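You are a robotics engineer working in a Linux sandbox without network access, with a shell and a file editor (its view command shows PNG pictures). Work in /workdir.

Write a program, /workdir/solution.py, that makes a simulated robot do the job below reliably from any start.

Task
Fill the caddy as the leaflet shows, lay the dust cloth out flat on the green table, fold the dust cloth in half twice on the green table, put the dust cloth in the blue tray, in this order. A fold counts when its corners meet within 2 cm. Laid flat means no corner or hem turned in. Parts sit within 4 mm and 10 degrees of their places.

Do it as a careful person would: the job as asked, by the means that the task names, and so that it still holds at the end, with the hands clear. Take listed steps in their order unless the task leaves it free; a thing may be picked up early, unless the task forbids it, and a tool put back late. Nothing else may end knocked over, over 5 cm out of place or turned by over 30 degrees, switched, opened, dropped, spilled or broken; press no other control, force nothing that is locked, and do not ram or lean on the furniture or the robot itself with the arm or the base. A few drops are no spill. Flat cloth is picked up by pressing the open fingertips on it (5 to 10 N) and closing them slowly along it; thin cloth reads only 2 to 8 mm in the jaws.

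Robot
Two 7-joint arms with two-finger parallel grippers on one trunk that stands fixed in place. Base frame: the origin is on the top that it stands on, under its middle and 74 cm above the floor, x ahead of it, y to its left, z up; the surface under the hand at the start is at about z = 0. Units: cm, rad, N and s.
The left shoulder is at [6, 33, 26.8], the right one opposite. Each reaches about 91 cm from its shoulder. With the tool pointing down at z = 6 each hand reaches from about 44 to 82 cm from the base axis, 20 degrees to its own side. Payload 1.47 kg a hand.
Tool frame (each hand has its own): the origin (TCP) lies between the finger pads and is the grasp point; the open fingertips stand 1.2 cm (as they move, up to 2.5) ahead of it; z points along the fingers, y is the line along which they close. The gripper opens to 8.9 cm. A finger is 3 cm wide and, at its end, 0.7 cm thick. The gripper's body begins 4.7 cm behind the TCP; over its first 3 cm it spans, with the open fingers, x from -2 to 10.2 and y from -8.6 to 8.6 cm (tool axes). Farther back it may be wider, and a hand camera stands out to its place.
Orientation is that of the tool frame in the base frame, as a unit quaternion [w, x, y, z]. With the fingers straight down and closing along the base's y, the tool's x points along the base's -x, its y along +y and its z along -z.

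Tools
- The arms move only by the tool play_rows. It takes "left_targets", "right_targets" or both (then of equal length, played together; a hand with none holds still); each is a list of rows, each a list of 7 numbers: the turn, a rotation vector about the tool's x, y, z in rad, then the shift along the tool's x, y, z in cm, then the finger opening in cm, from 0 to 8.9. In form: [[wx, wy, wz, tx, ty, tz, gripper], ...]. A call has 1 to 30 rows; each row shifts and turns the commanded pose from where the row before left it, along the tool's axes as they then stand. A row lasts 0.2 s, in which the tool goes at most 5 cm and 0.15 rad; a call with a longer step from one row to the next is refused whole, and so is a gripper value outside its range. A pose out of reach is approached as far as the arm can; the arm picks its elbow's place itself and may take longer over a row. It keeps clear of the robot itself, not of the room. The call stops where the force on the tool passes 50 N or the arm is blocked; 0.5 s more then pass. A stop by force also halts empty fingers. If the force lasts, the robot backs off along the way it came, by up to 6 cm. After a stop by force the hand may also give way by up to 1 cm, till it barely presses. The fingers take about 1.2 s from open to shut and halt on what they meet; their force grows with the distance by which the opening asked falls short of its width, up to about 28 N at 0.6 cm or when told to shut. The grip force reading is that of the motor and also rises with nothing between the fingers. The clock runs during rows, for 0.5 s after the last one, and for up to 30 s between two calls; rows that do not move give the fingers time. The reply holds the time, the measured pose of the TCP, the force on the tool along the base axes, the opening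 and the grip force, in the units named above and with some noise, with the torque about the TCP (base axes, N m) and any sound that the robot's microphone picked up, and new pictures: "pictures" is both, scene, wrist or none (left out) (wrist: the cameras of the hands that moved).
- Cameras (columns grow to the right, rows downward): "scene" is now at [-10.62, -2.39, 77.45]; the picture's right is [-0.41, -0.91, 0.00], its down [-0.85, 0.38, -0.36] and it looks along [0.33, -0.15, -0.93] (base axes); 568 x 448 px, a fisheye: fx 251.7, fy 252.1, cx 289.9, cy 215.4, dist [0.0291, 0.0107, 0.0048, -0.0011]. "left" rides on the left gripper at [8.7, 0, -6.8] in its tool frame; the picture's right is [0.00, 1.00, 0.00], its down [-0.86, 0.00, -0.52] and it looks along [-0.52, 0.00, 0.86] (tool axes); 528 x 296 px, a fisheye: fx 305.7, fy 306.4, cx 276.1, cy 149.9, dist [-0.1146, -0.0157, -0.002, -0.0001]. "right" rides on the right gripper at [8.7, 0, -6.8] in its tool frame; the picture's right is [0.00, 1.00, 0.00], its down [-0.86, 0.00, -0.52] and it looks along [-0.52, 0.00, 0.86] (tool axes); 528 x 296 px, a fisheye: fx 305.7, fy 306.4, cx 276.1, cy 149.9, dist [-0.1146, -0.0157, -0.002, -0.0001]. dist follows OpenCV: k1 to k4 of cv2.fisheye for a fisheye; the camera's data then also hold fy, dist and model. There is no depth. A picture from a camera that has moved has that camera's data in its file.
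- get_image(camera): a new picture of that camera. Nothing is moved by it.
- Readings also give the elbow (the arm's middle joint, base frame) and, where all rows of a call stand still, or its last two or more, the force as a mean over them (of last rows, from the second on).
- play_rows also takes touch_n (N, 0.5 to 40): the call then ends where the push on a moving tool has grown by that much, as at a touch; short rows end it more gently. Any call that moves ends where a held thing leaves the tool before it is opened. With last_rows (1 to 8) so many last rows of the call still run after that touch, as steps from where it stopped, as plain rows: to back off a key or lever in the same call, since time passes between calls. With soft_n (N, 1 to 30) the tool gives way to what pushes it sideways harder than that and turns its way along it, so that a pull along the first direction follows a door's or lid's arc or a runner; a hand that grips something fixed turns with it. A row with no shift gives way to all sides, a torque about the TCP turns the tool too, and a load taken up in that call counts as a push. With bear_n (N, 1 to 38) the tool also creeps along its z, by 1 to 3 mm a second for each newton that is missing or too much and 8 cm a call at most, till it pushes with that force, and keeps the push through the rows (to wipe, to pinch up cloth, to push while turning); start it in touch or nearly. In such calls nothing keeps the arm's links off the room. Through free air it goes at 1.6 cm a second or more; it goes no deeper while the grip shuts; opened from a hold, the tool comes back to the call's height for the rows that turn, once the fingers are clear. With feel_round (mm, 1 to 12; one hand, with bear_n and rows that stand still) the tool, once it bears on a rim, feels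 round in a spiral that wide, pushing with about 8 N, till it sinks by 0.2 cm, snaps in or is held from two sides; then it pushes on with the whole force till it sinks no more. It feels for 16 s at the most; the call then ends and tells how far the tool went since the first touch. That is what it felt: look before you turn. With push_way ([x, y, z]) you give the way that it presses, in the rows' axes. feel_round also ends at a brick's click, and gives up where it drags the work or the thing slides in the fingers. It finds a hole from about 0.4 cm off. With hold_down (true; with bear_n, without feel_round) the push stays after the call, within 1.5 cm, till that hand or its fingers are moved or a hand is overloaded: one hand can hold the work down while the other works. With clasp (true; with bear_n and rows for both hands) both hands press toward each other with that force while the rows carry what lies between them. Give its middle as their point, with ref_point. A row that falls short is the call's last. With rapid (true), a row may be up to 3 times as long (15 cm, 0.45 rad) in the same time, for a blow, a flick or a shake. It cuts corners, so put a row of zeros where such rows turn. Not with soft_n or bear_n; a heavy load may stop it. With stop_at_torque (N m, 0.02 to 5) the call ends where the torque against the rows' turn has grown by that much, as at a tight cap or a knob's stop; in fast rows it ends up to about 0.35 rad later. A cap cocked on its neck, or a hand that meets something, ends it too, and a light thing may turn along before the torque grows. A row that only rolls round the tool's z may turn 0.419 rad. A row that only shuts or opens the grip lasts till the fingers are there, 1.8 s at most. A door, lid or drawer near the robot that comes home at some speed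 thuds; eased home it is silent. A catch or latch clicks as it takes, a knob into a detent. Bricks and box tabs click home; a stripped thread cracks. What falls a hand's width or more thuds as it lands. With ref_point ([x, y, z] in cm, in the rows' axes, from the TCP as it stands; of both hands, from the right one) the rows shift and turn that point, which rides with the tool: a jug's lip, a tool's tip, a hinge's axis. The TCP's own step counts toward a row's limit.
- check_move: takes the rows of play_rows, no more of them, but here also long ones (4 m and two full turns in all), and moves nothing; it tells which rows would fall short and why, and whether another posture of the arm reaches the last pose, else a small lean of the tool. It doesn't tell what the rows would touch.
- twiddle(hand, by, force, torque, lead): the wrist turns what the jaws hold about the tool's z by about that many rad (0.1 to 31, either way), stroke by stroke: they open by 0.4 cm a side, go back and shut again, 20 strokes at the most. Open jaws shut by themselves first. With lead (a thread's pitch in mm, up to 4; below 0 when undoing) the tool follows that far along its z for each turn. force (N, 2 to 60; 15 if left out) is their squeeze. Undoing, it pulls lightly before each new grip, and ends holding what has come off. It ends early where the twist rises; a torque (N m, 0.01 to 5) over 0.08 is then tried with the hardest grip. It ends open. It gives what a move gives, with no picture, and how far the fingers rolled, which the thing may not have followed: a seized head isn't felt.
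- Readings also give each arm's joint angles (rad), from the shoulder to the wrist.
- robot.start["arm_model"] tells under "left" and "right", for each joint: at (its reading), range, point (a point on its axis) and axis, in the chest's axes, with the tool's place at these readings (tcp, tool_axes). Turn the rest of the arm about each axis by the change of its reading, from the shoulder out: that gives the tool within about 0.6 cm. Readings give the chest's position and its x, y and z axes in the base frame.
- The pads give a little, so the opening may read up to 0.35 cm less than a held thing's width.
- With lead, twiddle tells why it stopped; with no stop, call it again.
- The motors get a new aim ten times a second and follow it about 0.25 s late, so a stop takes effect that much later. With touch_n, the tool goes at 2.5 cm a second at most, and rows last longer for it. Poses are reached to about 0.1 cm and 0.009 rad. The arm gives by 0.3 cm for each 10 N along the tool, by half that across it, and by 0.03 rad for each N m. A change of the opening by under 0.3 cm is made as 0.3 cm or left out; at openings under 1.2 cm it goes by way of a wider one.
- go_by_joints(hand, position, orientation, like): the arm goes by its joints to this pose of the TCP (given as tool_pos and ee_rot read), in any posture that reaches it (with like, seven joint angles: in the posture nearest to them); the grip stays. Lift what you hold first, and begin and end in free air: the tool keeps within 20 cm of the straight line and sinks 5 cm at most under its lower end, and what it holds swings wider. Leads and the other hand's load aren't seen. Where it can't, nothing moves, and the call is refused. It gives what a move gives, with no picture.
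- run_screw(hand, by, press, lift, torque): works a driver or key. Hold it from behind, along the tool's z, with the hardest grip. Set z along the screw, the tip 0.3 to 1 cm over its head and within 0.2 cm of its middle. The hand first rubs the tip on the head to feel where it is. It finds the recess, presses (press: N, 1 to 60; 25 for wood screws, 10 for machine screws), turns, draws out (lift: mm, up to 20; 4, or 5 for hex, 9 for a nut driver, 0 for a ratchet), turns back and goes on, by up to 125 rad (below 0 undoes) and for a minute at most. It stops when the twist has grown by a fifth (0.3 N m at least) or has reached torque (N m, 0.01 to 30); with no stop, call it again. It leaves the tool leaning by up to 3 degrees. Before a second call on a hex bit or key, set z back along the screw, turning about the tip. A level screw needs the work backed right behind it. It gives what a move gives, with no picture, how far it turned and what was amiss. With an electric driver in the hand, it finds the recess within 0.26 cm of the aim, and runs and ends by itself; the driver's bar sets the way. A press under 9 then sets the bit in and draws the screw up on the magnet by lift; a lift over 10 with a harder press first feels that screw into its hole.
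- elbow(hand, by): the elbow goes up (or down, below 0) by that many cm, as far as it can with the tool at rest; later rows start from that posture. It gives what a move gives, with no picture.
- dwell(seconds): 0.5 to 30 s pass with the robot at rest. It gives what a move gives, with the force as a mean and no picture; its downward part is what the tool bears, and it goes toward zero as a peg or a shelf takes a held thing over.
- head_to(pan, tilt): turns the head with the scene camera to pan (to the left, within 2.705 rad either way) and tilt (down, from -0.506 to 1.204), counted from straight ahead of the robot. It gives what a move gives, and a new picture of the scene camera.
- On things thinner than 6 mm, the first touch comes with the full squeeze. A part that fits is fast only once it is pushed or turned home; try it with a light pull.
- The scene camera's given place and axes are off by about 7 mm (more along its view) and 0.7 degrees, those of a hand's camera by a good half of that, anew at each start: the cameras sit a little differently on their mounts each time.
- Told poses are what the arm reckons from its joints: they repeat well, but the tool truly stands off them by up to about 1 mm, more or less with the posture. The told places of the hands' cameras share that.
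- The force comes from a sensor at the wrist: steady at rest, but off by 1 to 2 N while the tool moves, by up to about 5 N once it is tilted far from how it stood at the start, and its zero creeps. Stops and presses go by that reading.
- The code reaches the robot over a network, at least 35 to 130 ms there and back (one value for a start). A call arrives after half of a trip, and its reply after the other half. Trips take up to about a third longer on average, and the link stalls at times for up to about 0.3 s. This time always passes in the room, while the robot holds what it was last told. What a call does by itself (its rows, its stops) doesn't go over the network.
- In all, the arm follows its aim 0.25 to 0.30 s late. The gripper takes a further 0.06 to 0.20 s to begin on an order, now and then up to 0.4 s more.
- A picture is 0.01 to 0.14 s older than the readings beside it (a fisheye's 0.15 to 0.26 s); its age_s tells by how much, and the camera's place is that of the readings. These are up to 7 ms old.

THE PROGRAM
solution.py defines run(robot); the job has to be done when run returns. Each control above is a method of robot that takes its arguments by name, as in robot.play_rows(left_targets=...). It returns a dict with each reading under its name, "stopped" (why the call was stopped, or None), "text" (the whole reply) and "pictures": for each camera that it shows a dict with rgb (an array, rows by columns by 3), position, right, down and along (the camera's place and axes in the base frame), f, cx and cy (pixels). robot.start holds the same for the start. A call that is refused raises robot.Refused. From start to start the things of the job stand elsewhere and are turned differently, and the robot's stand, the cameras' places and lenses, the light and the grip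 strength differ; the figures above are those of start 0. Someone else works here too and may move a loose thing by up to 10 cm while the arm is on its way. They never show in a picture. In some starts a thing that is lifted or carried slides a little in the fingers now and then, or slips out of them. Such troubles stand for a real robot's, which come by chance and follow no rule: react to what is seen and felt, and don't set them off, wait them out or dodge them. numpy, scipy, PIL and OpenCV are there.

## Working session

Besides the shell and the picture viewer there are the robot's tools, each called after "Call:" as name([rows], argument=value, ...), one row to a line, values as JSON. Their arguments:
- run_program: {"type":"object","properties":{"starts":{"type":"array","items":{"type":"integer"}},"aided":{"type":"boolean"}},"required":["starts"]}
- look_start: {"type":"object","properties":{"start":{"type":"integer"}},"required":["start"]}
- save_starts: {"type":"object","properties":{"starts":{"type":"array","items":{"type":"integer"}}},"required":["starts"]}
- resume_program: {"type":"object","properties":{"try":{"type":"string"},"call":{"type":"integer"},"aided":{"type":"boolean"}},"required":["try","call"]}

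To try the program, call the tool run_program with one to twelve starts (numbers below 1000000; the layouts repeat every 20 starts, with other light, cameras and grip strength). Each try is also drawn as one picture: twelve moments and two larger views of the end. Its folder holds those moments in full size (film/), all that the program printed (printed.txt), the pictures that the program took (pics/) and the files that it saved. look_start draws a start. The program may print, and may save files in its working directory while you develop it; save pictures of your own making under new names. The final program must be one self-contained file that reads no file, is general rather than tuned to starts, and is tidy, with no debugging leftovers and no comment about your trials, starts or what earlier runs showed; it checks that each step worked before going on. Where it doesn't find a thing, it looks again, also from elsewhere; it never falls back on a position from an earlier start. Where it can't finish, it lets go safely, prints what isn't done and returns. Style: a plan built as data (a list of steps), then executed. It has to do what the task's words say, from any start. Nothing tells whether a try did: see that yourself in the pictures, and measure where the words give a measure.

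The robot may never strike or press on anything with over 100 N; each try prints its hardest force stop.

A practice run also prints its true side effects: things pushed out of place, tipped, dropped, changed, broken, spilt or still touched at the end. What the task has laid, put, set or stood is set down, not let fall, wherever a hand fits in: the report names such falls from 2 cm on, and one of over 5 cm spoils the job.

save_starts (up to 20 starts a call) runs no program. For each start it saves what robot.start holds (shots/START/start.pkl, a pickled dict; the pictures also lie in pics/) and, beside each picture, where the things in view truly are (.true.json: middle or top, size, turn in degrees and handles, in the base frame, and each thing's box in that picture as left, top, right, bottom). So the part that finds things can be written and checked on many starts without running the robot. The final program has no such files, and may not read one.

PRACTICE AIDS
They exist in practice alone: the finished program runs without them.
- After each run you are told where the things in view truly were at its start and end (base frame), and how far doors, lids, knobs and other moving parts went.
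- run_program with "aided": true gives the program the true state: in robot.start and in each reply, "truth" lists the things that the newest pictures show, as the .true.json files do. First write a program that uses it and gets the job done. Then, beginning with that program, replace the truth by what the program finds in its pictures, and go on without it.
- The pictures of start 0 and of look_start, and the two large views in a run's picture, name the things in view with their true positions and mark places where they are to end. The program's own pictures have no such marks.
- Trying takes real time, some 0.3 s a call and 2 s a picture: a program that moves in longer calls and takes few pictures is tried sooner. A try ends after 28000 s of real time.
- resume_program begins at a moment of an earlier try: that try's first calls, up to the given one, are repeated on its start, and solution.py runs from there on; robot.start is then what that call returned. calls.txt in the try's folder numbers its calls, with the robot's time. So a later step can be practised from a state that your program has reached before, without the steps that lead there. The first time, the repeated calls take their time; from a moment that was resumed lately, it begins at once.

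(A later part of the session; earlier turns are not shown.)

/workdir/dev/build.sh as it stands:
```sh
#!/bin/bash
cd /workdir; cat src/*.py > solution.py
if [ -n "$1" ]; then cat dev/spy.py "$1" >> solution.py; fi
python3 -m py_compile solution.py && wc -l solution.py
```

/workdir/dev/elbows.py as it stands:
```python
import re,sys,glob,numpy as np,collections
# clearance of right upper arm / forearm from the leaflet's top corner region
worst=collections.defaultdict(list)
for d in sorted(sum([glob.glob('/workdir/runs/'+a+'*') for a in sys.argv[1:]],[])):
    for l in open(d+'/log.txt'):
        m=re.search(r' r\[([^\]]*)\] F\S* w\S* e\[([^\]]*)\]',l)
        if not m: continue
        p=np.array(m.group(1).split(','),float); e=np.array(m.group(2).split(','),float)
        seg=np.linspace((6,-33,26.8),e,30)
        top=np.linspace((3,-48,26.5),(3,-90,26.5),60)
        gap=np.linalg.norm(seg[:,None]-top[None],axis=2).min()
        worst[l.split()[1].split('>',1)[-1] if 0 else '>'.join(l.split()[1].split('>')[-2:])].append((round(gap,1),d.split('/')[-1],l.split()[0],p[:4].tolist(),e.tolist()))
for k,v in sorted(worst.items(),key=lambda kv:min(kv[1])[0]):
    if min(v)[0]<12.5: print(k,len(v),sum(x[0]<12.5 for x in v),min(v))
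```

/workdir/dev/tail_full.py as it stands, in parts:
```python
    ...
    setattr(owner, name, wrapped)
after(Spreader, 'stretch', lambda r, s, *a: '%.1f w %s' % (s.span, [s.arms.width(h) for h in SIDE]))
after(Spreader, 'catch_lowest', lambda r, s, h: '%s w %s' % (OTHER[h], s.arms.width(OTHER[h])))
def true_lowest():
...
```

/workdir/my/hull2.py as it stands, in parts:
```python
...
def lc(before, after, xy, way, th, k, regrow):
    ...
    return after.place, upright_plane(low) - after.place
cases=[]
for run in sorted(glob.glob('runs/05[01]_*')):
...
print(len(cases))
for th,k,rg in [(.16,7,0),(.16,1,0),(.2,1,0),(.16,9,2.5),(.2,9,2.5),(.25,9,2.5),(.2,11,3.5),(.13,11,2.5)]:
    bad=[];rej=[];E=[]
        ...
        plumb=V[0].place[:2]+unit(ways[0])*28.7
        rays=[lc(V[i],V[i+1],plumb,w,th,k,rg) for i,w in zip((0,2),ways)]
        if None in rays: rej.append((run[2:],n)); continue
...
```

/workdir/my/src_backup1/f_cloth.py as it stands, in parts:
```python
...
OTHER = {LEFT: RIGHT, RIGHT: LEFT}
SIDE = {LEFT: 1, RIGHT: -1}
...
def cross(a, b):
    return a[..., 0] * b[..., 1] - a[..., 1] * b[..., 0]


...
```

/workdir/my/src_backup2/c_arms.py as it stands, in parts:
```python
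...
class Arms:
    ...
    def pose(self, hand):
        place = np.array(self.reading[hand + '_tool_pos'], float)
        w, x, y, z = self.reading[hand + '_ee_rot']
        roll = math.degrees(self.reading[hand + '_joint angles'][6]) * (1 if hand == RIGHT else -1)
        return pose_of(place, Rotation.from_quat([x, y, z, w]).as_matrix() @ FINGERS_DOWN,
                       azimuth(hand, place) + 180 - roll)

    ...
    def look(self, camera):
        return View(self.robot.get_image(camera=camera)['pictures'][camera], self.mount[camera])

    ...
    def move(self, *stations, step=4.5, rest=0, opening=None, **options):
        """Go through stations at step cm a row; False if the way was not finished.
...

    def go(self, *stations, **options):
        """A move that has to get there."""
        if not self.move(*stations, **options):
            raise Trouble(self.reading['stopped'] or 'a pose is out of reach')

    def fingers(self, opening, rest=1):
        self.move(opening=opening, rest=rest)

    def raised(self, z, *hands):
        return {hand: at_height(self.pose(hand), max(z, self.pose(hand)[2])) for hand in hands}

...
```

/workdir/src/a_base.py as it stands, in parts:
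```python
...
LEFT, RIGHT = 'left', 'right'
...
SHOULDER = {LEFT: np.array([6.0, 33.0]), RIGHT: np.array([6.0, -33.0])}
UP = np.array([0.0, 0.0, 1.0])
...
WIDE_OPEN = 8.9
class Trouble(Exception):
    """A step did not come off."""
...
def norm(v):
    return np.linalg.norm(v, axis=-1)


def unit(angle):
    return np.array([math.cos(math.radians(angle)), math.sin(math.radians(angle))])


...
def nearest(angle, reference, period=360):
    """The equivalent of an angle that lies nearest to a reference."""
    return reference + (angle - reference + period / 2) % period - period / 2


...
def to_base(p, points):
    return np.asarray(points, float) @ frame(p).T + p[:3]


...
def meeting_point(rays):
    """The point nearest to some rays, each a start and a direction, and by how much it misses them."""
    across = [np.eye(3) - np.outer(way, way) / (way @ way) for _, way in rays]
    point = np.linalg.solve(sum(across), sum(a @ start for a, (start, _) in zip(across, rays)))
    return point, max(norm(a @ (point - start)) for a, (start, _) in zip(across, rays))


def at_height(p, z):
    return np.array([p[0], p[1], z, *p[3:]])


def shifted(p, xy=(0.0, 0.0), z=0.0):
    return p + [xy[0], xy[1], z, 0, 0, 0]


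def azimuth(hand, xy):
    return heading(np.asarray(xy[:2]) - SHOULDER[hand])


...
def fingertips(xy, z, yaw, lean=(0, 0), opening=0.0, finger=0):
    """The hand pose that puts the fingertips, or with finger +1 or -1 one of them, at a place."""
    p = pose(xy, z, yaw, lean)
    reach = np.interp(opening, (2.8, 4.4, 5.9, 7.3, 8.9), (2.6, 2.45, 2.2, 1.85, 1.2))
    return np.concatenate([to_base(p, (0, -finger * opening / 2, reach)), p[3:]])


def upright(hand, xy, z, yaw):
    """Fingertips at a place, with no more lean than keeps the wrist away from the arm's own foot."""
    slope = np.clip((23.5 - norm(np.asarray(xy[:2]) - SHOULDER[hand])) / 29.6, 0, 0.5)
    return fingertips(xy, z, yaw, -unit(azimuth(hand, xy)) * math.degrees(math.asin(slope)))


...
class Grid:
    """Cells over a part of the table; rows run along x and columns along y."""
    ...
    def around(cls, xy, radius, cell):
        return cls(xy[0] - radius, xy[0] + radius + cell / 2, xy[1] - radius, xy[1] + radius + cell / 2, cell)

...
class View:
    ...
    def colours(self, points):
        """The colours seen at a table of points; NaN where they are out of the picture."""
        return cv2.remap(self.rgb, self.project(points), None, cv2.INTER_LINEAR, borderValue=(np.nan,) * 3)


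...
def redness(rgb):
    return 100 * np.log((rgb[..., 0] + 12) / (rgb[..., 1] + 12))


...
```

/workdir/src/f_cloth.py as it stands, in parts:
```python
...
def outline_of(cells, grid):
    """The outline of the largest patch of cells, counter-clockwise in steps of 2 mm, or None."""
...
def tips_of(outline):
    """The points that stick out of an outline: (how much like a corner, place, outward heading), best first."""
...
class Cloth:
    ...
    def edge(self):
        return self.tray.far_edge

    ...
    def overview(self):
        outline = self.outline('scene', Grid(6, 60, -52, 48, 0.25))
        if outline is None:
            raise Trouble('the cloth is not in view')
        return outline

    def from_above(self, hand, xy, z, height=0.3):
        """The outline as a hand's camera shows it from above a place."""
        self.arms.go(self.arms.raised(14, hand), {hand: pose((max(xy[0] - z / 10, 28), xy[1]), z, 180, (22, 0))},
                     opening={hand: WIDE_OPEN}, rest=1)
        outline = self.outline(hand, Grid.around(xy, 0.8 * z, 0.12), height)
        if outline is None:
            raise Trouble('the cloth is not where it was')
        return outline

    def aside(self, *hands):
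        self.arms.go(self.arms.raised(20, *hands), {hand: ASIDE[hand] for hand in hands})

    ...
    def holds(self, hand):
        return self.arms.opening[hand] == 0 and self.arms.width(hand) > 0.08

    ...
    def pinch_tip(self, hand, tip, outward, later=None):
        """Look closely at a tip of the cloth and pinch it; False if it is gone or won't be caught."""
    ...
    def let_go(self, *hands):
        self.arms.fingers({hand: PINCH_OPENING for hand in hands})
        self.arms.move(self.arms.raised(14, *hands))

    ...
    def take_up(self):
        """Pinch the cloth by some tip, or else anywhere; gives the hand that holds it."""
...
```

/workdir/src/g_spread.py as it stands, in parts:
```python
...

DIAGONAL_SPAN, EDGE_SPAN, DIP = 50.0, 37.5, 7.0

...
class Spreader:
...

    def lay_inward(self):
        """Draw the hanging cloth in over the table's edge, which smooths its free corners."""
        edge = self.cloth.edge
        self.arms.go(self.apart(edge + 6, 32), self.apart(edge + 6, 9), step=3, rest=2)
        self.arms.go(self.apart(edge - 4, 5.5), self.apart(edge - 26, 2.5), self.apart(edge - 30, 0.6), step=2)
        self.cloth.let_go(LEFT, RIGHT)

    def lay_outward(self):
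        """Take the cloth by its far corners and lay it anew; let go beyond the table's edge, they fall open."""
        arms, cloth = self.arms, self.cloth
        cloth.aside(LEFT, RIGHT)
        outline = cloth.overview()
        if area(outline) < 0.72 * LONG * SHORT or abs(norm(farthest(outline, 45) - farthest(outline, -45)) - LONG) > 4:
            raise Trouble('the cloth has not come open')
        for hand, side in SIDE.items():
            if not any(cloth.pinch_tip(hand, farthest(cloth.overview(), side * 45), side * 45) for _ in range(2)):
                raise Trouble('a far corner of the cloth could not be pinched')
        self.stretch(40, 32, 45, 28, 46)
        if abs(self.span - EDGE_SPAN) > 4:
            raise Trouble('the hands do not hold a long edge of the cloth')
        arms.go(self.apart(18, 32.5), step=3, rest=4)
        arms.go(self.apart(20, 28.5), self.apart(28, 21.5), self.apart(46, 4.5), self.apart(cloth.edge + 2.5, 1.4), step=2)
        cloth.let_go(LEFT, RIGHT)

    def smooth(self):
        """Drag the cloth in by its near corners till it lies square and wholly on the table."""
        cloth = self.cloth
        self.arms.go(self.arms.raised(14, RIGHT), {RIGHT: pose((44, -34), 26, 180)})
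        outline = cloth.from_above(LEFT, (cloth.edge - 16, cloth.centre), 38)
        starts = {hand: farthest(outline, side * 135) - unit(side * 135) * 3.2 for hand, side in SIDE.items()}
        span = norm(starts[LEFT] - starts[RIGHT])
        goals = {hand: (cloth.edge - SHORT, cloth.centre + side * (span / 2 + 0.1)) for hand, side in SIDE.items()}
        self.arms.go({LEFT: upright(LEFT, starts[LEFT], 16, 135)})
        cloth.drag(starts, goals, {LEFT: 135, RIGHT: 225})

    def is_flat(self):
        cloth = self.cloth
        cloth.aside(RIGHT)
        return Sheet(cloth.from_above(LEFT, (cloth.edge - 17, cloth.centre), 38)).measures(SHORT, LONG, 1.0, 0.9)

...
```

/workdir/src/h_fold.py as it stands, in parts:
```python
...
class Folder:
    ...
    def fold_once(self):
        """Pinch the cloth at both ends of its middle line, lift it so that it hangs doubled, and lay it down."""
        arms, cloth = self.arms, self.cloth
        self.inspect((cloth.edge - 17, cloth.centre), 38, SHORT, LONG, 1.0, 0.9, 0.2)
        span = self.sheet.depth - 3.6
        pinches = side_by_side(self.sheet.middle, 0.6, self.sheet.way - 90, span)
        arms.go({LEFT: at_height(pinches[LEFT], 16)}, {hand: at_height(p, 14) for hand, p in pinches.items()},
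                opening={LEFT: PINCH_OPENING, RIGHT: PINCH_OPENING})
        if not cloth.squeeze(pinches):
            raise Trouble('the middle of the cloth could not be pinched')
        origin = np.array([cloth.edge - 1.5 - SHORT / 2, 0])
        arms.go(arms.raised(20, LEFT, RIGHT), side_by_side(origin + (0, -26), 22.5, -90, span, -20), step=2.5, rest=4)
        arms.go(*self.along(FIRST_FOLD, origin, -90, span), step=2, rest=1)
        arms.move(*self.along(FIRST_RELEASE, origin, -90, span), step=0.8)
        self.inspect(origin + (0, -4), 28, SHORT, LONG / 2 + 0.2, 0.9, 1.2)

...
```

View /workdir/my/a.png

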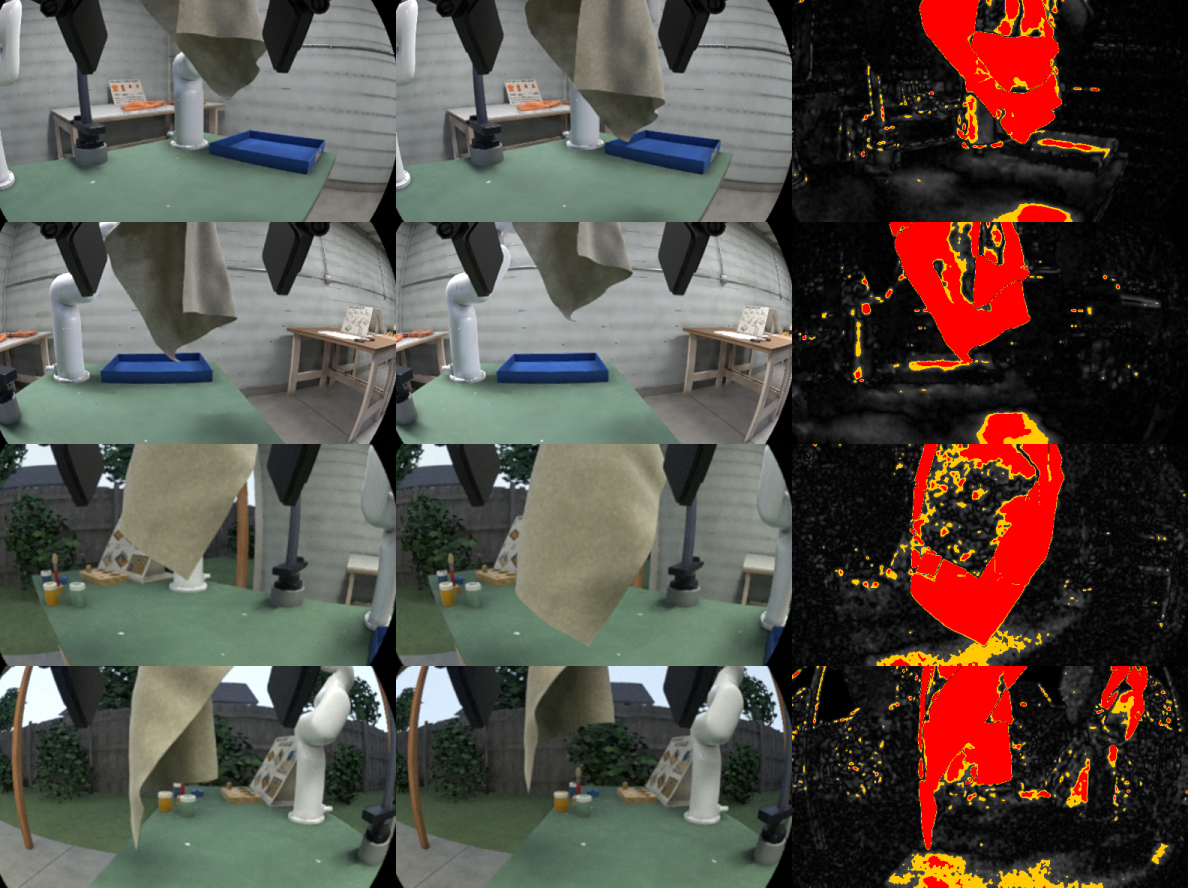

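```bash
cd /workdir
python3 - <<'E'
s=open('src/g_spread.py').read()
a=s.index("DIAGONAL_SPAN, EDGE"); b=s.index("    def lay_inward")
new='''DIAGONAL_SPAN, EDGE_SPAN, DIP = 52.0, 38.5, 7.0


def lowest_change(high, low, xy, way):
    """The ray to the lowest point that the cloth comes to between two level views of a place, or None."""
    def upright_plane(places):
        return np.concatenate([xy + places[..., 1:] * unit(way + 90), places[..., :1]], -1)

    grid = Grid(-2, 36, -17, 17, 0.15)
    gain = np.median((high.rgb + 1) / (low.rgb + 1))
    old, new = (np.minimum(np.nan_to_num(view.colours(upright_plane(grid.xy))) * factor, 235 * min(gain, 1))
                for view, factor in ((high, 1), (low, gain)))
    old, new = (cv2.GaussianBlur(colours, (0, 0), 1.0) for colours in (old, new))
    outline = outline_of((norm(new - old) > 0.2 * high.rgb.mean()) & (redness(new) > -10), grid)
    if outline is None:
        return None
    return low.place, upright_plane(outline[outline[:, 0] < outline[:, 0].min() + 0.3].mean(0)) - low.place


class Spreader:
    """Finds the corners of the cloth by letting it hang, and lays it out by those of a long edge."""

    def __init__(self, cloth):
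        self.cloth, self.arms = cloth, cloth.arms
        self.span, self.outward = None, 90

    def apart(self, x, z, span=None):
        """Both hands with their corners pointing outward, as far as the wrists allow."""
        poses = {}
        for hand, side in SIDE.items():
            xy = (x, self.cloth.centre + side * (span or self.span - 1) / 2)
            tip, middle = self.cloth.outward[hand], azimuth(hand, xy) + 180
            yaw = 180 + side * 90 if tip is None else nearest(side * self.outward - tip, 180)
            poses[hand] = upright(hand, xy, z, np.clip(yaw, middle - 135, middle + 135))
        return poses

    def stretch(self, x, z, outward, least, most):
        """Hold the cloth up between the hands and draw them apart till it is taut; False if one of them loses it."""
        arms = self.arms
        self.outward = outward
        if arms.move(arms.raised(16, LEFT, RIGHT), self.apart(x, z, least), step=3, rest=1):
            arms.move(self.apart(x, z, most), step=0.5, touch_n=2.5)
            self.span = norm((arms.pose(LEFT) - arms.pose(RIGHT))[:2])
            return all(map(self.cloth.holds, SIDE))
        return False

    def find_lowest(self, hand, plumb):
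        """The lowest point of the hanging cloth, seen from two sides as it is let down and lifted again, or None."""
        arms, holder = self.arms, OTHER[hand]
        heights, rays = [arms.pose(holder), shifted(arms.pose(holder), z=-DIP)], []
        for way, order in ((180 + SIDE[hand] * 45, 1), (180 + SIDE[hand] * 95, -1)):
            arms.go({hand: pose(plumb - unit(way) * 18, 23, way, unit(way) * 52)}, opening={hand: WIDE_OPEN}, rest=2)
            views = [arms.look(hand)]
            arms.go({holder: heights[::order][1]}, step=1.5, rest=3)
            views.append(arms.look(hand))
            rays.append(lowest_change(*views[::order], plumb, way))
        if None in rays:
            return None
        tip, miss = meeting_point(rays)
        return tip + UP * DIP if miss < 1.2 and norm(tip[:2] - plumb) < 15 else None

    def catch_lowest(self, holder, top):
        """Let the cloth hang from one hand; the other takes its lowest point, which is a corner, by its faces."""
        arms, cloth, hand = self.arms, self.cloth, OTHER[holder]
        plumb, side = np.array([cloth.edge - 15, cloth.centre]), SIDE[hand]
        out = azimuth(holder, plumb)
        arms.go(arms.raised(30, holder))
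        for twist, turn in ((70, 80), (35, 80), (100, 60), (55, 55), (85, 80), (20, 70)):
            arms.go({holder: fingertips(plumb, top, out + 180 + side * twist, unit(out) * 55)}, step=3.5)
            tip = self.find_lowest(hand, plumb)
            if not cloth.holds(holder):
                break
            if tip is None:
                continue
            lift = min(19 - tip[2], 66 - top)
            top += lift
            if lift < -10:
                continue
            way = 180 + side * turn
            grip = pose(tip[:2] + unit(way) * 0.5, max(tip[2] + lift + 2.6, 14), way, unit(way) * 80)
            arms.go({hand: shifted(grip, unit(way) * -13), holder: shifted(arms.pose(holder), z=lift)}, step=3)
            arms.go({hand: grip}, step=2)
            arms.fingers({hand: 0})
            if cloth.holds(hand):
                cloth.outward[hand] = None
                arms.go({hand: shifted(grip, (0, side * 8), 4),
                         holder: shifted(at_height(arms.pose(holder), grip[2] + 14), (0, -side * 10))}, step=3)
                return
            arms.go({hand: shifted(grip, unit(way) * -14)}, opening={hand: WIDE_OPEN})
        raise Trouble('the hanging corner of the cloth could not be caught')

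    def change_over(self, newest):
        """Laid down by its diagonal, the cloth shows its other two corners; one hand changes over to one of them.

        Gives the hand that keeps its corner.
        """
        arms, cloth = self.arms, self.cloth
        arms.go(self.apart(22, 28), self.apart(19, 25), step=2, rest=3)
        arms.go(self.apart(26, 19), self.apart(cloth.edge - 5, 4), step=2, rest=1)
        choices = [(likeness + 0.2 * (keeper == newest) - abs(norm(tip - arms.pose(keeper)[:2]) - 40) / 10, keeper, tip, outward)
                   for likeness, tip, outward in tips_of(cloth.overview()) for keeper in SIDE
                   if tip[0] < cloth.edge - 16 and abs(norm(tip - arms.pose(keeper)[:2]) - 40) < 6]
        if not choices:
            cloth.let_go(OTHER[newest])
            return newest
        _, keeper, tip, outward = max(choices, key=lambda choice: choice[0])
        hand = OTHER[keeper]
        cloth.let_go(hand)
        arms.go({keeper: shifted(arms.pose(keeper), (-2, -SIDE[keeper] * 5), 1)}, step=2)
        cloth.pinch_tip(hand, tip, outward, SIDE[hand] * 135)
        return keeper

    def take_long_edge(self):
        """Pass the cloth from corner to corner till the hands hold its diagonal, and from that get to a long edge."""
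        arms, cloth = self.arms, self.cloth
        holder = cloth.take_up()
        for attempt in range(6):
            self.catch_lowest(holder, 66 if attempt else 62)
            holder = OTHER[holder]
            if attempt and self.stretch(34, 28, 90, 34, DIAGONAL_SPAN) and self.span > DIAGONAL_SPAN - 4:
                holder = self.change_over(holder)
                if cloth.holds(OTHER[holder]) and self.stretch(40, 32, 135, 28, 46) and abs(self.span - EDGE_SPAN - 1) < 5:
                    return
            if cloth.holds(OTHER[holder]):
                arms.go(self.apart(34, 28, 25), step=3)
            if not cloth.holds(holder):
                break
            cloth.let_go(OTHER[holder])
            cloth.aside(OTHER[holder])
        raise Trouble('the hands did not get to the ends of a long edge')

'''
s=s[:a]+new+s[b:]
s=s.replace("""        self.stretch(40, 32, 45, 28, 46)
        if abs(self.span - EDGE_SPAN) > 4:""","""        if not self.stretch(40, 32, 45, 28, 46) or abs(self.span - EDGE_SPAN) > 4.5:""")
s=s.replace("(cloth.edge - 17, cloth.centre), 38)).measures","(cloth.edge - 17, cloth.centre), 47)).measures")
s=s.replace("(cloth.edge - 16, cloth.centre), 38)","(cloth.edge - 16, cloth.centre), 47)")
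open('src/g_spread.py','w').write(s)
s=open('src/h_fold.py').read()
s=s.replace("cloth.centre), 38,","cloth.centre), 47,")
open('src/h_fold.py','w').write(s)
s=open('src/f_cloth.py').read()
s=s.replace("z, 180, (22, 0))}","z, 180, (21, 0))}").replace("Grid.around(xy, 0.8 * z, 0.12)","Grid.around(xy, min(0.8 * z, 32), 0.12)")
open('src/f_cloth.py','w').write(s)
s=open('src/c_arms.py').read()
s=s.replace('''    def go(self, *stations, **options):
        """A move that has to get there."""
''','''    def mind_elbows(self):
        """Raise an elbow that has swung out to the side, where the upper arm could meet the leaflet."""
        for hand in SIDE:
            ahead = unit(azimuth(hand, to_base(self.pose(hand), UP * 27)))
            if abs(cross(ahead, np.array(self.reading[hand + '_elbow'][:2]) - SHOULDER[hand])) > 11:
                self.reading = self.robot.elbow(hand=hand, by=20)

    def go(self, *stations, **options):
        """A move that has to get there."""
        self.mind_elbows()
''')
open('src/c_arms.py','w').write(s)
s=open('dev/tail_full.py').read()
s=s.replace("lambda r, s, h: '%s w %s' % (OTHER[h]","lambda r, s, h, *a: '%s w %s' % (OTHER[h]").replace("lambda r, s, *a: '%.1f w %s' % (s.span,","lambda r, s, *a: '%s %.1f w %s' % (r, s.span or 0,")
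open('dev/tail_full.py','w').write(s)
s=open('my/hull2.py').read()
s=s[:s.index("def lc")]+s[s.index("cases=[]"):]
s=s.replace("[(.16,7,0),(.16,1,0),(.2,1,0),(.16,9,2.5),(.2,9,2.5),(.25,9,2.5),(.2,11,3.5),(.13,11,2.5)]","[(0,0,0)]").replace("[lc(V[i],V[i+1],plumb,w,th,k,rg) for i,w in zip((0,2),ways)]","[lowest_change(V[0],V[1],plumb,ways[0]),lowest_change(V[3],V[2],plumb,ways[1])]")
open('my/hull2.py','w').write(s)
E
python3 my/hull2.py; sed -n '51,92p' runs/051_start6/log.txt | cut -c1-200 | sed 's/lay_flat>take_long_edge>take_diagonal>//'; python3 dev/pics.py 0.75 4 051s6:55,57,63,87,89 051s7:248,250 051s9:148
```

```text
38
0 0 0 rej ['0s7:48', '1s0:142', '1s7:276'] bad ['0s9:61=3.0'] [-0.18 -0.1   0.13] [0.57 0.6  0.37]
51 take_up>overview>outline>look PIC scene [[35.0,-19.1,0.1],[25.2,-20.7,0.1],[21.4,-27.0,0.1],[31.0,-39.5,0.1]] 0.24 7.1
52 take_up>aside t86 l[30.1,42.0,30.0,194.7,-0.3,0.2] F[-0.2,-0.2,0.4] w3.0 e[-9,26,51] 
53 take_up>from_above t89 r[29.9,-29.0,30.1,179.8,21.8,0.3] F[-0.1,-0.3,-0.2] w8.88 e[-14,-13,35] 
54 take_up>from_above>outline>look PIC right [[35.0,-19.1,0.1],[25.2,-20.7,0.1],[21.4,-27.0,0.1],[31.0,-39.5,0.1]] 0.24 7.1
55 take_up>pinch_tip t93 r[28.6,-22.8,13.0,244.9,0.1,-0.1] F[0.4,0.0,0.3] w5.6 e[-13,-22,47] 
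56 take_up>pinch_tip>outline>look PIC right [[35.0,-19.1,0.1],[25.2,-20.7,0.1],[21.4,-27.0,0.1],[31.0,-39.5,0.1]] 0.24 7.1
57 take_up>pinch_tip>squeeze t94 r[28.6,-22.4,5.1,242.9,-0.1,-0.1] F[-0.1,0.4,0.3] w5.6 e[-4,-27,54] 
58 take_up>pinch_tip>squeeze t96 r[28.7,-22.4,3.2,242.3,-0.0,-0.0] F[-0.1,-0.3,1.7] w5.6 e[0,-28,55] 
59 take_up>pinch_tip>squeeze t104 r[28.8,-22.3,3.0,242.2,0.3,-0.2] F[0.7,-0.6,6.5] w0.04 e[0,-28,55] 
60 take_up>pinch_tip>let_go>fingers t107 r[28.8,-22.4,3.0,242.1,0.3,-0.2] F[0.0,0.0,1.0] w5.55 e[0,-28,55] 
61 take_up>pinch_tip>let_go t108 r[28.7,-22.4,13.8,242.1,0.2,-0.1] F[0.1,0.0,0.4] w5.55 e[-12,-27,50] 
62 take_up>pinch_tip t109 r[28.6,-22.5,13.0,242.7,0.1,0.2] F[0.0,0.0,0.5] w5.55 e[-12,-27,50] 
63 take_up>pinch_tip>outline>look PIC right [[34.8,-19.3,0.5],[27.3,-19.0,0.3],[21.4,-27.0,0.1],[31.0,-39.5,0.1]] 0.25 6.1
64 take_up>pinch_tip>squeeze t111 r[29.9,-21.7,5.0,223.9,-0.1,-0.0] F[0.3,-0.2,0.6] w5.55 e[-2,-26,55] 
65 take_up>pinch_tip>squeeze t112 r[29.9,-21.8,3.2,223.9,-0.1,-0.0] F[0.2,0.1,0.7] w5.55 e[1,-26,55] 
66 take_up>pinch_tip>squeeze t121 r[30.1,-21.7,3.0,223.8,-0.0,-0.3] F[0.8,-0.4,6.9] w0.72 e[2,-27,56] 
67 catch_lowest t122 r[29.9,-21.9,14.1,223.7,0.1,0.3] F[-0.3,-0.1,0.1] w0.0 e[-11,-25,50]  the held thing left the tool; the command
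68 make_room>set_down>fingers t123 l[30.1,42.0,30.0,194.7,-0.3,0.2] F[-0.1,-0.1,0.3] w3.0 e[-9,26,51] r[29.9,-21.9,14.1,223.7,0.1,0.3] F[-0.1,-0.1,0.3] w0.0 e[-11,-25,50] 
69 make_room>set_down>let_go>fingers t124 l[30.1,42.0,30.0,194.7,-0.3,0.2] F[-0.1,-0.1,0.2] w5.6 e[-9,26,51] 
70 make_room>set_down>let_go t125 l[30.1,42.0,30.0,194.7,-0.3,0.2] F[-0.1,-0.1,0.3] w5.6 e[-9,26,51] 
71 make_room>set_down>aside t126 l[30.0,42.0,30.0,194.7,-0.3,0.2] F[0.0,-0.1,0.0] w5.6 e[-10,26,51] 
72 make_room>set_down>let_go>fingers t127 r[29.9,-21.9,14.1,223.7,0.1,0.3] F[-0.1,-0.1,0.3] w5.6 e[-11,-25,50] 
73 make_room>set_down>let_go t128 r[29.9,-21.9,14.1,223.7,0.1,0.3] F[-0.1,-0.1,0.3] w5.6 e[-11,-25,50] 
74 make_room>set_down>aside t132 r[30.1,-47.9,32.0,154.9,0.1,0.1] F[0.1,0.1,0.3] w5.6 e[-2,-20,52] 
75 make_room>locate>rise t132 l[30.0,42.0,30.0,194.7,-0.3,0.2] F[-0.0,-0.0,0.2] w5.6 e[-10,26,51] 
76 make_room>locate t134 l[27.8,36.5,38.0,180.2,22.3,-0.2] F[0.0,-0.3,-0.1] w5.6 e[-19,26,42] 
77 make_room>locate>look PIC left [[34.6,-19.0,0.4],[26.5,-18.3,0.9],[21.3,-27.0,0.1],[31.0,-39.5,0.1]] 0.26 5.9
78 make_room>aside t136 l[30.0,42.0,30.0,195.2,0.0,-0.1] F[0.2,0.2,0.1] w5.6 e[-10,27,51] 
79 make_room>overview>outline>look PIC scene [[34.6,-19.0,0.4],[26.5,-18.3,0.9],[21.3,-27.0,0.1],[31.0,-39.5,0.1]] 0.26 5.9
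80 make_room>slide_aside>slide>locate>rise t137 l[30.0,42.0,30.0,195.2,0.0,-0.1] F[0.1,-0.1,-0.0] w5.6 e[-10,26,51] 
81 make_room>slide_aside>slide>locate t139 l[28.0,36.5,38.0,179.8,21.7,0.1] F[0.0,-0.3,-0.5] w5.6 e[-18,26,43] 
82 make_room>slide_aside>slide>locate>look PIC left [[34.6,-19.0,0.4],[26.5,-18.3,0.9],[21.3,-27.0,0.1],[31.0,-39.5,0.1]] 0.26 5.9
83 make_room>aside t141 l[30.1,42.1,29.9,195.1,0.3,-0.2] F[0.0,-0.4,0.4] w5.6 e[-10,26,51] 
84 take_up>overview>outline>look PIC scene [[34.6,-19.0,0.4],[26.5,-18.3,0.9],[21.3,-27.0,0.1],[31.0,-39.5,0.1]] 0.26 5.9
85 take_up>aside t142 l[30.0,41.9,30.1,194.9,-0.0,-0.0] F[0.5,0.1,0.4] w5.6 e[-10,26,51] 
86 take_up>from_above t146 r[27.9,-30.8,29.9,180.1,22.0,-0.1] F[0.1,-0.1,0.2] w8.88 e[-18,-17,35] 
87 take_up>from_above>outline>look PIC right [[34.6,-19.0,0.4],[26.5,-18.3,0.9],[21.3,-27.0,0.1],[31.0,-39.5,0.1]] 0.26 5.9
88 take_up>pinch_tip t149 r[29.2,-20.8,13.1,228.1,-0.3,0.0] F[0.4,0.1,0.6] w5.6 e[-11,-24,49] 
89 take_up>pinch_tip>outline>look PIC right [[34.6,-19.0,0.4],[26.5,-18.3,0.9],[21.3,-27.0,0.1],[31.0,-39.5,0.1]] 0.26 5.9
90 take_up>pinch_tip>squeeze t150 r[29.2,-20.9,4.9,230.1,0.2,-0.1] F[0.0,0.1,-0.1] w5.6 e[-4,-25,54] 
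91 take_up>pinch_tip>squeeze t152 r[29.2,-20.9,3.3,230.3,0.1,0.0] F[0.0,0.2,0.5] w5.6 e[0,-26,55] 
92 take_up>pinch_tip>squeeze t156 r[29.3,-20.8,2.9,230.1,0.2,-0.1] F[0.3,-0.3,6.8] w0.36 e[1,-26,55] 
```

View /workdir/my/a.png

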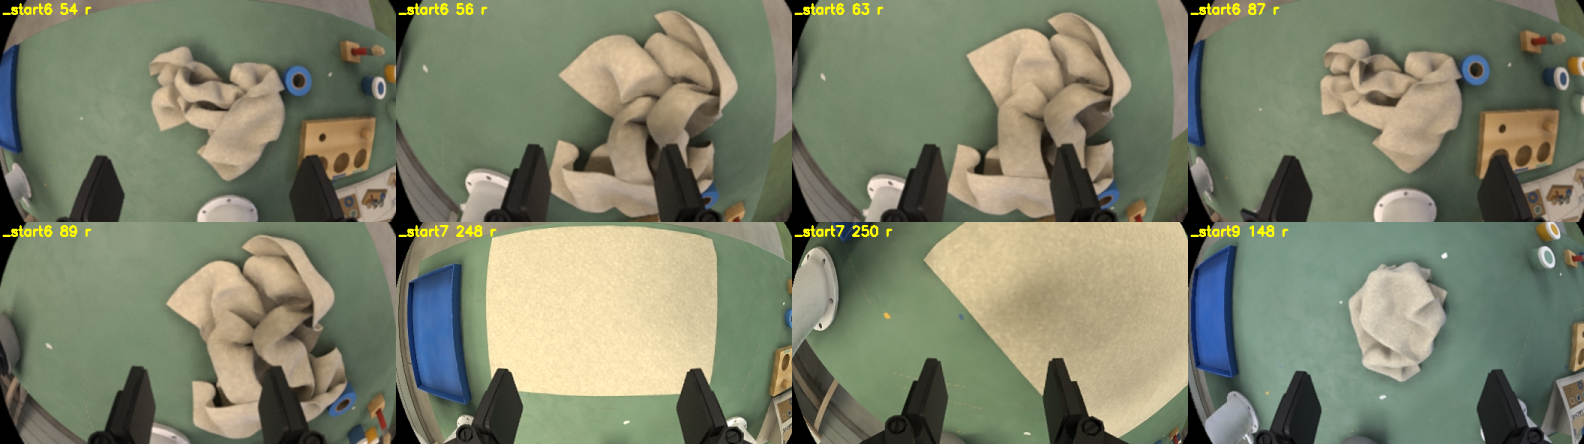

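```bash
cd /workdir; (cat dev/tail_full.py; echo "NO_CADDY = True") > my/tail.py; dev/build.sh my/tail.py
```

```text
1680 solution.py
```

Call:
run_program(starts=[6,16,3,9,11,14], aided=true)

```text
start 6: the program ran to its end; ended at 443 s after 233 calls; force stops 0; side effects: none; picture: runs/052_start6/film.png
truly, at the start (base frame, cm): touch-up caddy middle [21.1, -56.6, 2.7], turned 92.0 degrees; green paint sample middle [29.3, -76.5, 3.0], turned -38.0 degrees; blue paint sample middle [34.4, -64.3, 3.0], turned -23.0 degrees; yellow paint sample middle [38.5, -75.0, 3.0], turned 95.0 degrees; small tape roll middle [34.3, -44.5, 1.2], turned -70.0 degrees; round sash brush middle [41.0, -58.0, 6.9], turned 90.0 degrees; dust cloth middle [29.9, -31.1, 2.2], its own corners [[35.0, -19.1, 0.1], [25.2, -20.7, 0.1], [21.4, -27.0, 0.1], [31.0, -39.5, 0.1]], 24% lying open; green table top [19.0, -25.0, 0.0], turned 90.0 degrees; blue tray top [26.4, 14.3, 0.4], turned 95.0 degrees; leaflet middle [1.3, -72.0, 13.3], turned 93.0 degrees; blue tray middle [26.4, 14.3, 1.8], turned 95.0 degrees
truly, at the end (base frame, cm): touch-up caddy middle [21.1, -56.6, 2.7], turned 92.0 degrees; green paint sample middle [29.3, -76.5, 3.0], turned -38.0 degrees; blue paint sample middle [34.4, -64.3, 3.0], turned -23.0 degrees; yellow paint sample middle [38.5, -75.0, 3.0], turned 95.0 degrees; small tape roll middle [34.3, -44.5, 1.2], turned -70.0 degrees; round sash brush middle [41.0, -58.0, 6.9], turned 90.0 degrees; dust cloth middle [27.2, 3.3, 0.9], its own corners [[48.0, 19.1, 0.1], [17.0, 19.4, 0.1], [19.9, -22.7, 0.8], [28.1, 6.8, 0.1]], 45% lying open; green table top [19.0, -25.0, 0.0], turned 90.0 degrees; blue tray top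 [33.2, 35.6, 0.4], turned 87.0 degrees; blue tray middle [33.2, 35.6, 1.8], turned 87.0 degrees; leaflet middle [1.3, -72.0, 13.3], turned 93.0 degrees
2 troubles; Not done: lay the cloth flat; fold the cloth in half; fold the cloth in half again; put the cloth in

start 16: the program ran to its end; ended at 693 s after 334 calls; force stops 0; side effects: kit cloth is still touched; picture: runs/052_start16/film.png
truly, at the start (base frame, cm): touch-up caddy middle [40.8, -41.4, 2.7], turned 172.0 degrees; green paint sample middle [35.4, -60.4, 3.0], turned -166.0 degrees; blue paint sample middle [17.2, -43.3, 3.0], turned -70.0 degrees; yellow paint sample middle [40.8, -71.7, 3.0], turned 167.0 degrees; small tape roll middle [22.9, -62.9, 1.2], turned 73.0 degrees; round sash brush middle [46.0, -53.0, 6.9], turned 90.0 degrees; dust cloth middle [27.6, -17.3, 2.3], its own corners [[34.5, -6.6, 0.2], [23.1, -8.9, 0.1], [20.9, -11.8, 0.1], [25.7, -27.4, 0.2]], 22% lying open; green table top [24.0, -20.0, 0.0], turned 90.0 degrees; blue tray top [25.4, 12.3, 0.4], turned 79.0 degrees; leaflet middle [5.2, -69.0, 13.3], turned 90.0 degrees; blue tray middle [25.4, 12.3, 1.8], turned 79.0 degrees
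truly, at the end (base frame, cm): touch-up caddy middle [40.8, -41.4, 2.7], turned 172.0 degrees; green paint sample middle [35.4, -60.4, 3.0], turned -166.0 degrees; blue paint sample middle [17.2, -43.3, 3.0], turned -70.0 degrees; yellow paint sample middle [40.8, -71.7, 3.0], turned 167.0 degrees; small tape roll middle [22.9, -62.9, 1.2], turned 73.0 degrees; round sash brush middle [46.0, -53.0, 6.9], turned 90.0 degrees; dust cloth middle [39.9, 14.8, 11.5], its own corners [[49.6, 3.4, 0.1], [39.0, 0.8, 0.1], [32.7, 24.2, 9.2], [40.5, 19.9, 31.0]], 20% lying open; green table top [24.0, -20.0, 0.0], turned 90.0 degrees; blue tray top [32.6, 41.8, 0.4], turned 90.0 degrees; blue tray middle [32.6, 41.8, 1.8], turned 90.0 degrees
2 troubles; Not done: lay the cloth flat; fold the cloth in half; fold the cloth in half again; put the cloth in

start 3: the program ran to its end; ended at 556 s after 276 calls; force stops 0; side effects: none; picture: runs/052_start3/film.png
truly, at the start (base frame, cm): touch-up caddy middle [24.1, -62.4, 2.7], turned 83.0 degrees; green paint sample middle [42.5, -78.0, 3.0], turned 52.0 degrees; blue paint sample middle [43.0, -42.0, 3.0], turned -106.0 degrees; yellow paint sample middle [36.9, -57.7, 3.0], turned -135.0 degrees; small tape roll middle [47.8, -59.2, 1.2], turned -169.0 degrees; round sash brush middle [46.0, -53.0, 6.9], turned 90.0 degrees; dust cloth middle [29.3, -24.2, 2.4], its own corners [[40.2, -14.4, 0.5], [27.5, -13.0, 0.1], [23.5, -18.0, 0.1], [27.0, -32.5, 0.5]], 22% lying open; green table top [24.0, -20.0, 0.0], turned 90.0 degrees; blue tray top [23.3, 9.7, 0.4], turned 94.0 degrees; leaflet middle [5.2, -69.0, 13.3], turned 90.0 degrees; blue tray middle [23.3, 9.7, 1.8], turned 94.0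 degrees
truly, at the end (base frame, cm): touch-up caddy middle [24.1, -62.4, 2.7], turned 83.0 degrees; green paint sample middle [42.5, -78.0, 3.0], turned 52.0 degrees; blue paint sample middle [43.0, -42.0, 3.0], turned -106.0 degrees; yellow paint sample middle [36.9, -57.7, 3.0], turned -135.0 degrees; small tape roll middle [47.8, -59.2, 1.2], turned -169.0 degrees; round sash brush middle [46.0, -53.0, 6.9], turned 90.0 degrees; dust cloth middle [37.0, -4.9, 0.2], its own corners [[21.5, -15.3, 0.5], [52.3, -15.3, 0.3], [52.5, -15.3, 0.1], [21.2, -15.6, 0.1]], 52% lying open; green table top [24.0, -20.0, 0.0], turned 90.0 degrees; blue tray top [32.9, 42.2, 0.4], turned 90.0 degrees; leaflet middle [5.2, -69.0, 13.3], turned 90.0 degrees
2 troubles; Not done: fold the cloth in half; fold the cloth in half again; put the cloth in the tray; slide the

start 9: the program ran to its end; ended at 692 s after 320 calls; force stops 0; side effects: none; picture: runs/052_start9/film.png
truly, at the start (base frame, cm): touch-up caddy middle [24.0, -63.8, 2.7], turned 96.0 degrees; green paint sample middle [42.6, -38.0, 3.0], turned 178.0 degrees; blue paint sample middle [48.7, -63.2, 3.0], turned 91.0 degrees; yellow paint sample middle [50.3, -42.5, 3.0], turned 164.0 degrees; small tape roll middle [41.6, -66.5, 1.2], turned 4.0 degrees; round sash brush middle [46.0, -53.0, 6.9], turned 90.0 degrees; dust cloth middle [31.2, -20.7, 2.1], its own corners [[34.4, -8.9, 1.5], [25.4, -12.1, 0.1], [24.5, -16.8, 0.1], [34.1, -30.1, 1.3]], 23% lying open; green table top [24.0, -20.0, 0.0], turned 90.0 degrees; blue tray top [25.1, 10.3, 0.4], turned 105.0 degrees; blue tray middle [25.1, 10.3, 1.8], turned 105.0 degrees; leaflet middle [5.4, -69.1, 13.3],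 turned 91.0 degrees
truly, at the end (base frame, cm): touch-up caddy middle [24.0, -63.8, 2.7], turned 96.0 degrees; green paint sample middle [42.6, -38.0, 3.0], turned 178.0 degrees; blue paint sample middle [48.7, -63.2, 3.0], turned 91.0 degrees; yellow paint sample middle [50.3, -42.5, 3.0], turned 164.0 degrees; small tape roll middle [41.6, -66.5, 1.2], turned 4.0 degrees; round sash brush middle [46.0, -53.0, 6.9], turned 90.0 degrees; dust cloth middle [37.0, -4.5, 0.2], its own corners [[21.0, -14.4, 0.3], [52.1, -15.4, 0.3], [52.7, -15.3, 0.1], [21.2, -15.0, 0.2]], 51% lying open; green table top [24.0, -20.0, 0.0], turned 90.0 degrees; blue tray top [32.6, 42.0, 0.4], turned 90.0 degrees; leaflet middle [5.4, -69.1, 13.3], turned 91.0 degrees
2 troubles; Not done: fold the cloth in half; fold the cloth in half again; put the cloth in the tray; slide the

start 11: the program ran to its end; ended at 538 s after 255 calls; force stops 0; side effects: none; picture: runs/052_start11/film.png
truly, at the start (base frame, cm): touch-up caddy middle [32.7, -79.0, 2.7], turned 96.0 degrees; green paint sample middle [32.0, -48.2, 3.0], turned 89.0 degrees; blue paint sample middle [38.8, -51.0, 3.0], turned 113.0 degrees; yellow paint sample middle [20.9, -47.5, 3.0], turned -148.0 degrees; small tape roll middle [47.7, -78.0, 1.2], turned -131.0 degrees; round sash brush middle [46.0, -63.0, 6.9], turned 90.0 degrees; dust cloth middle [29.6, -36.5, 2.4], its own corners [[35.4, -24.4, 0.5], [24.4, -26.8, 0.1], [24.1, -34.2, 1.6], [29.9, -45.3, 0.3]], 20% lying open; green table top [24.0, -30.0, 0.0], turned 90.0 degrees; blue tray top [29.9, -0.3, 0.4], turned 94.0 degrees; leaflet middle [9.0, -75.2, 13.3], turned 92.0 degrees; blue tray middle [29.9,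 -0.3, 1.8], turned 94.0 degrees
truly, at the end (base frame, cm): touch-up caddy middle [32.7, -79.0, 2.7], turned 96.0 degrees; green paint sample middle [32.0, -48.2, 3.0], turned 89.0 degrees; blue paint sample middle [38.8, -51.0, 3.0], turned 113.0 degrees; yellow paint sample middle [20.9, -47.5, 3.0], turned -148.0 degrees; small tape roll middle [47.7, -78.0, 1.2], turned -131.0 degrees; round sash brush middle [46.0, -63.0, 6.9], turned 90.0 degrees; dust cloth middle [30.1, 0.3, 1.0], its own corners [[37.1, -3.0, 0.1], [25.0, -25.6, 0.9], [24.7, 14.7, 0.1], [48.9, 15.6, 2.5]], 40% lying open; green table top [24.0, -30.0, 0.0], turned 90.0 degrees; blue tray top [32.9, 31.7, 0.4], turned 90.0 degrees; blue tray middle [32.9, 31.7, 1.8], turned 90.0 degrees; leaflet middle [9.0, -75.2, 13.3], turned 92.0 degrees
2 troubles; Not done: lay the cloth flat; fold the cloth in half; fold the cloth in half again; put the cloth in

start 14: the program ran to its end; ended at 574 s after 286 calls; force stops 0; side effects: none; picture: runs/052_start14/film.png
truly, at the start (base frame, cm): touch-up caddy middle [23.9, -53.0, 2.7], turned 85.0 degrees; green paint sample middle [35.8, -35.4, 3.0], turned -48.0 degrees; blue paint sample middle [42.7, -46.2, 3.0], turned -22.0 degrees; yellow paint sample middle [39.7, -61.4, 3.0], turned 8.0 degrees; small tape roll middle [35.3, -71.9, 1.2], turned -136.0 degrees; round sash brush middle [46.0, -53.0, 6.9], turned 90.0 degrees; dust cloth middle [29.0, -20.8, 2.3], its own corners [[30.8, -8.4, 0.8], [21.1, -13.1, 0.1], [18.3, -16.9, 0.1], [33.3, -28.4, 0.2]], 24% lying open; green table top [24.0, -20.0, 0.0], turned 90.0 degrees; blue tray top [31.5, 11.7, 0.4], turned 117.0 degrees; leaflet middle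 [5.2, -69.0, 13.3], turned 90.0 degrees; blue tray middle [31.5, 11.7, 1.8], turned 117.0 degrees
truly, at the end (base frame, cm): touch-up caddy middle [23.9, -53.0, 2.7], turned 85.0 degrees; green paint sample middle [35.8, -35.4, 3.0], turned -48.0 degrees; blue paint sample middle [42.7, -46.2, 3.0], turned -22.0 degrees; yellow paint sample middle [39.7, -61.4, 3.0], turned 8.0 degrees; small tape roll middle [35.3, -71.9, 1.2], turned -136.0 degrees; round sash brush middle [46.0, -53.0, 6.9], turned 90.0 degrees; dust cloth middle [36.9, -4.9, 0.2], its own corners [[20.9, -15.7, 0.1], [52.5, -15.6, 0.2], [52.4, -15.4, 0.5], [21.1, -15.6, 0.3]], 52% lying open; green table top [24.0, -20.0, 0.0], turned 90.0 degrees; blue tray top [33.0, 42.2, 0.4], turned 90.0 degrees; leaflet middle [5.2, -69.0, 13.3], turned 90.0 degrees
2 troubles; Not done: fold the cloth in half; fold the cloth in half again; put the cloth in the tray; slide the
```

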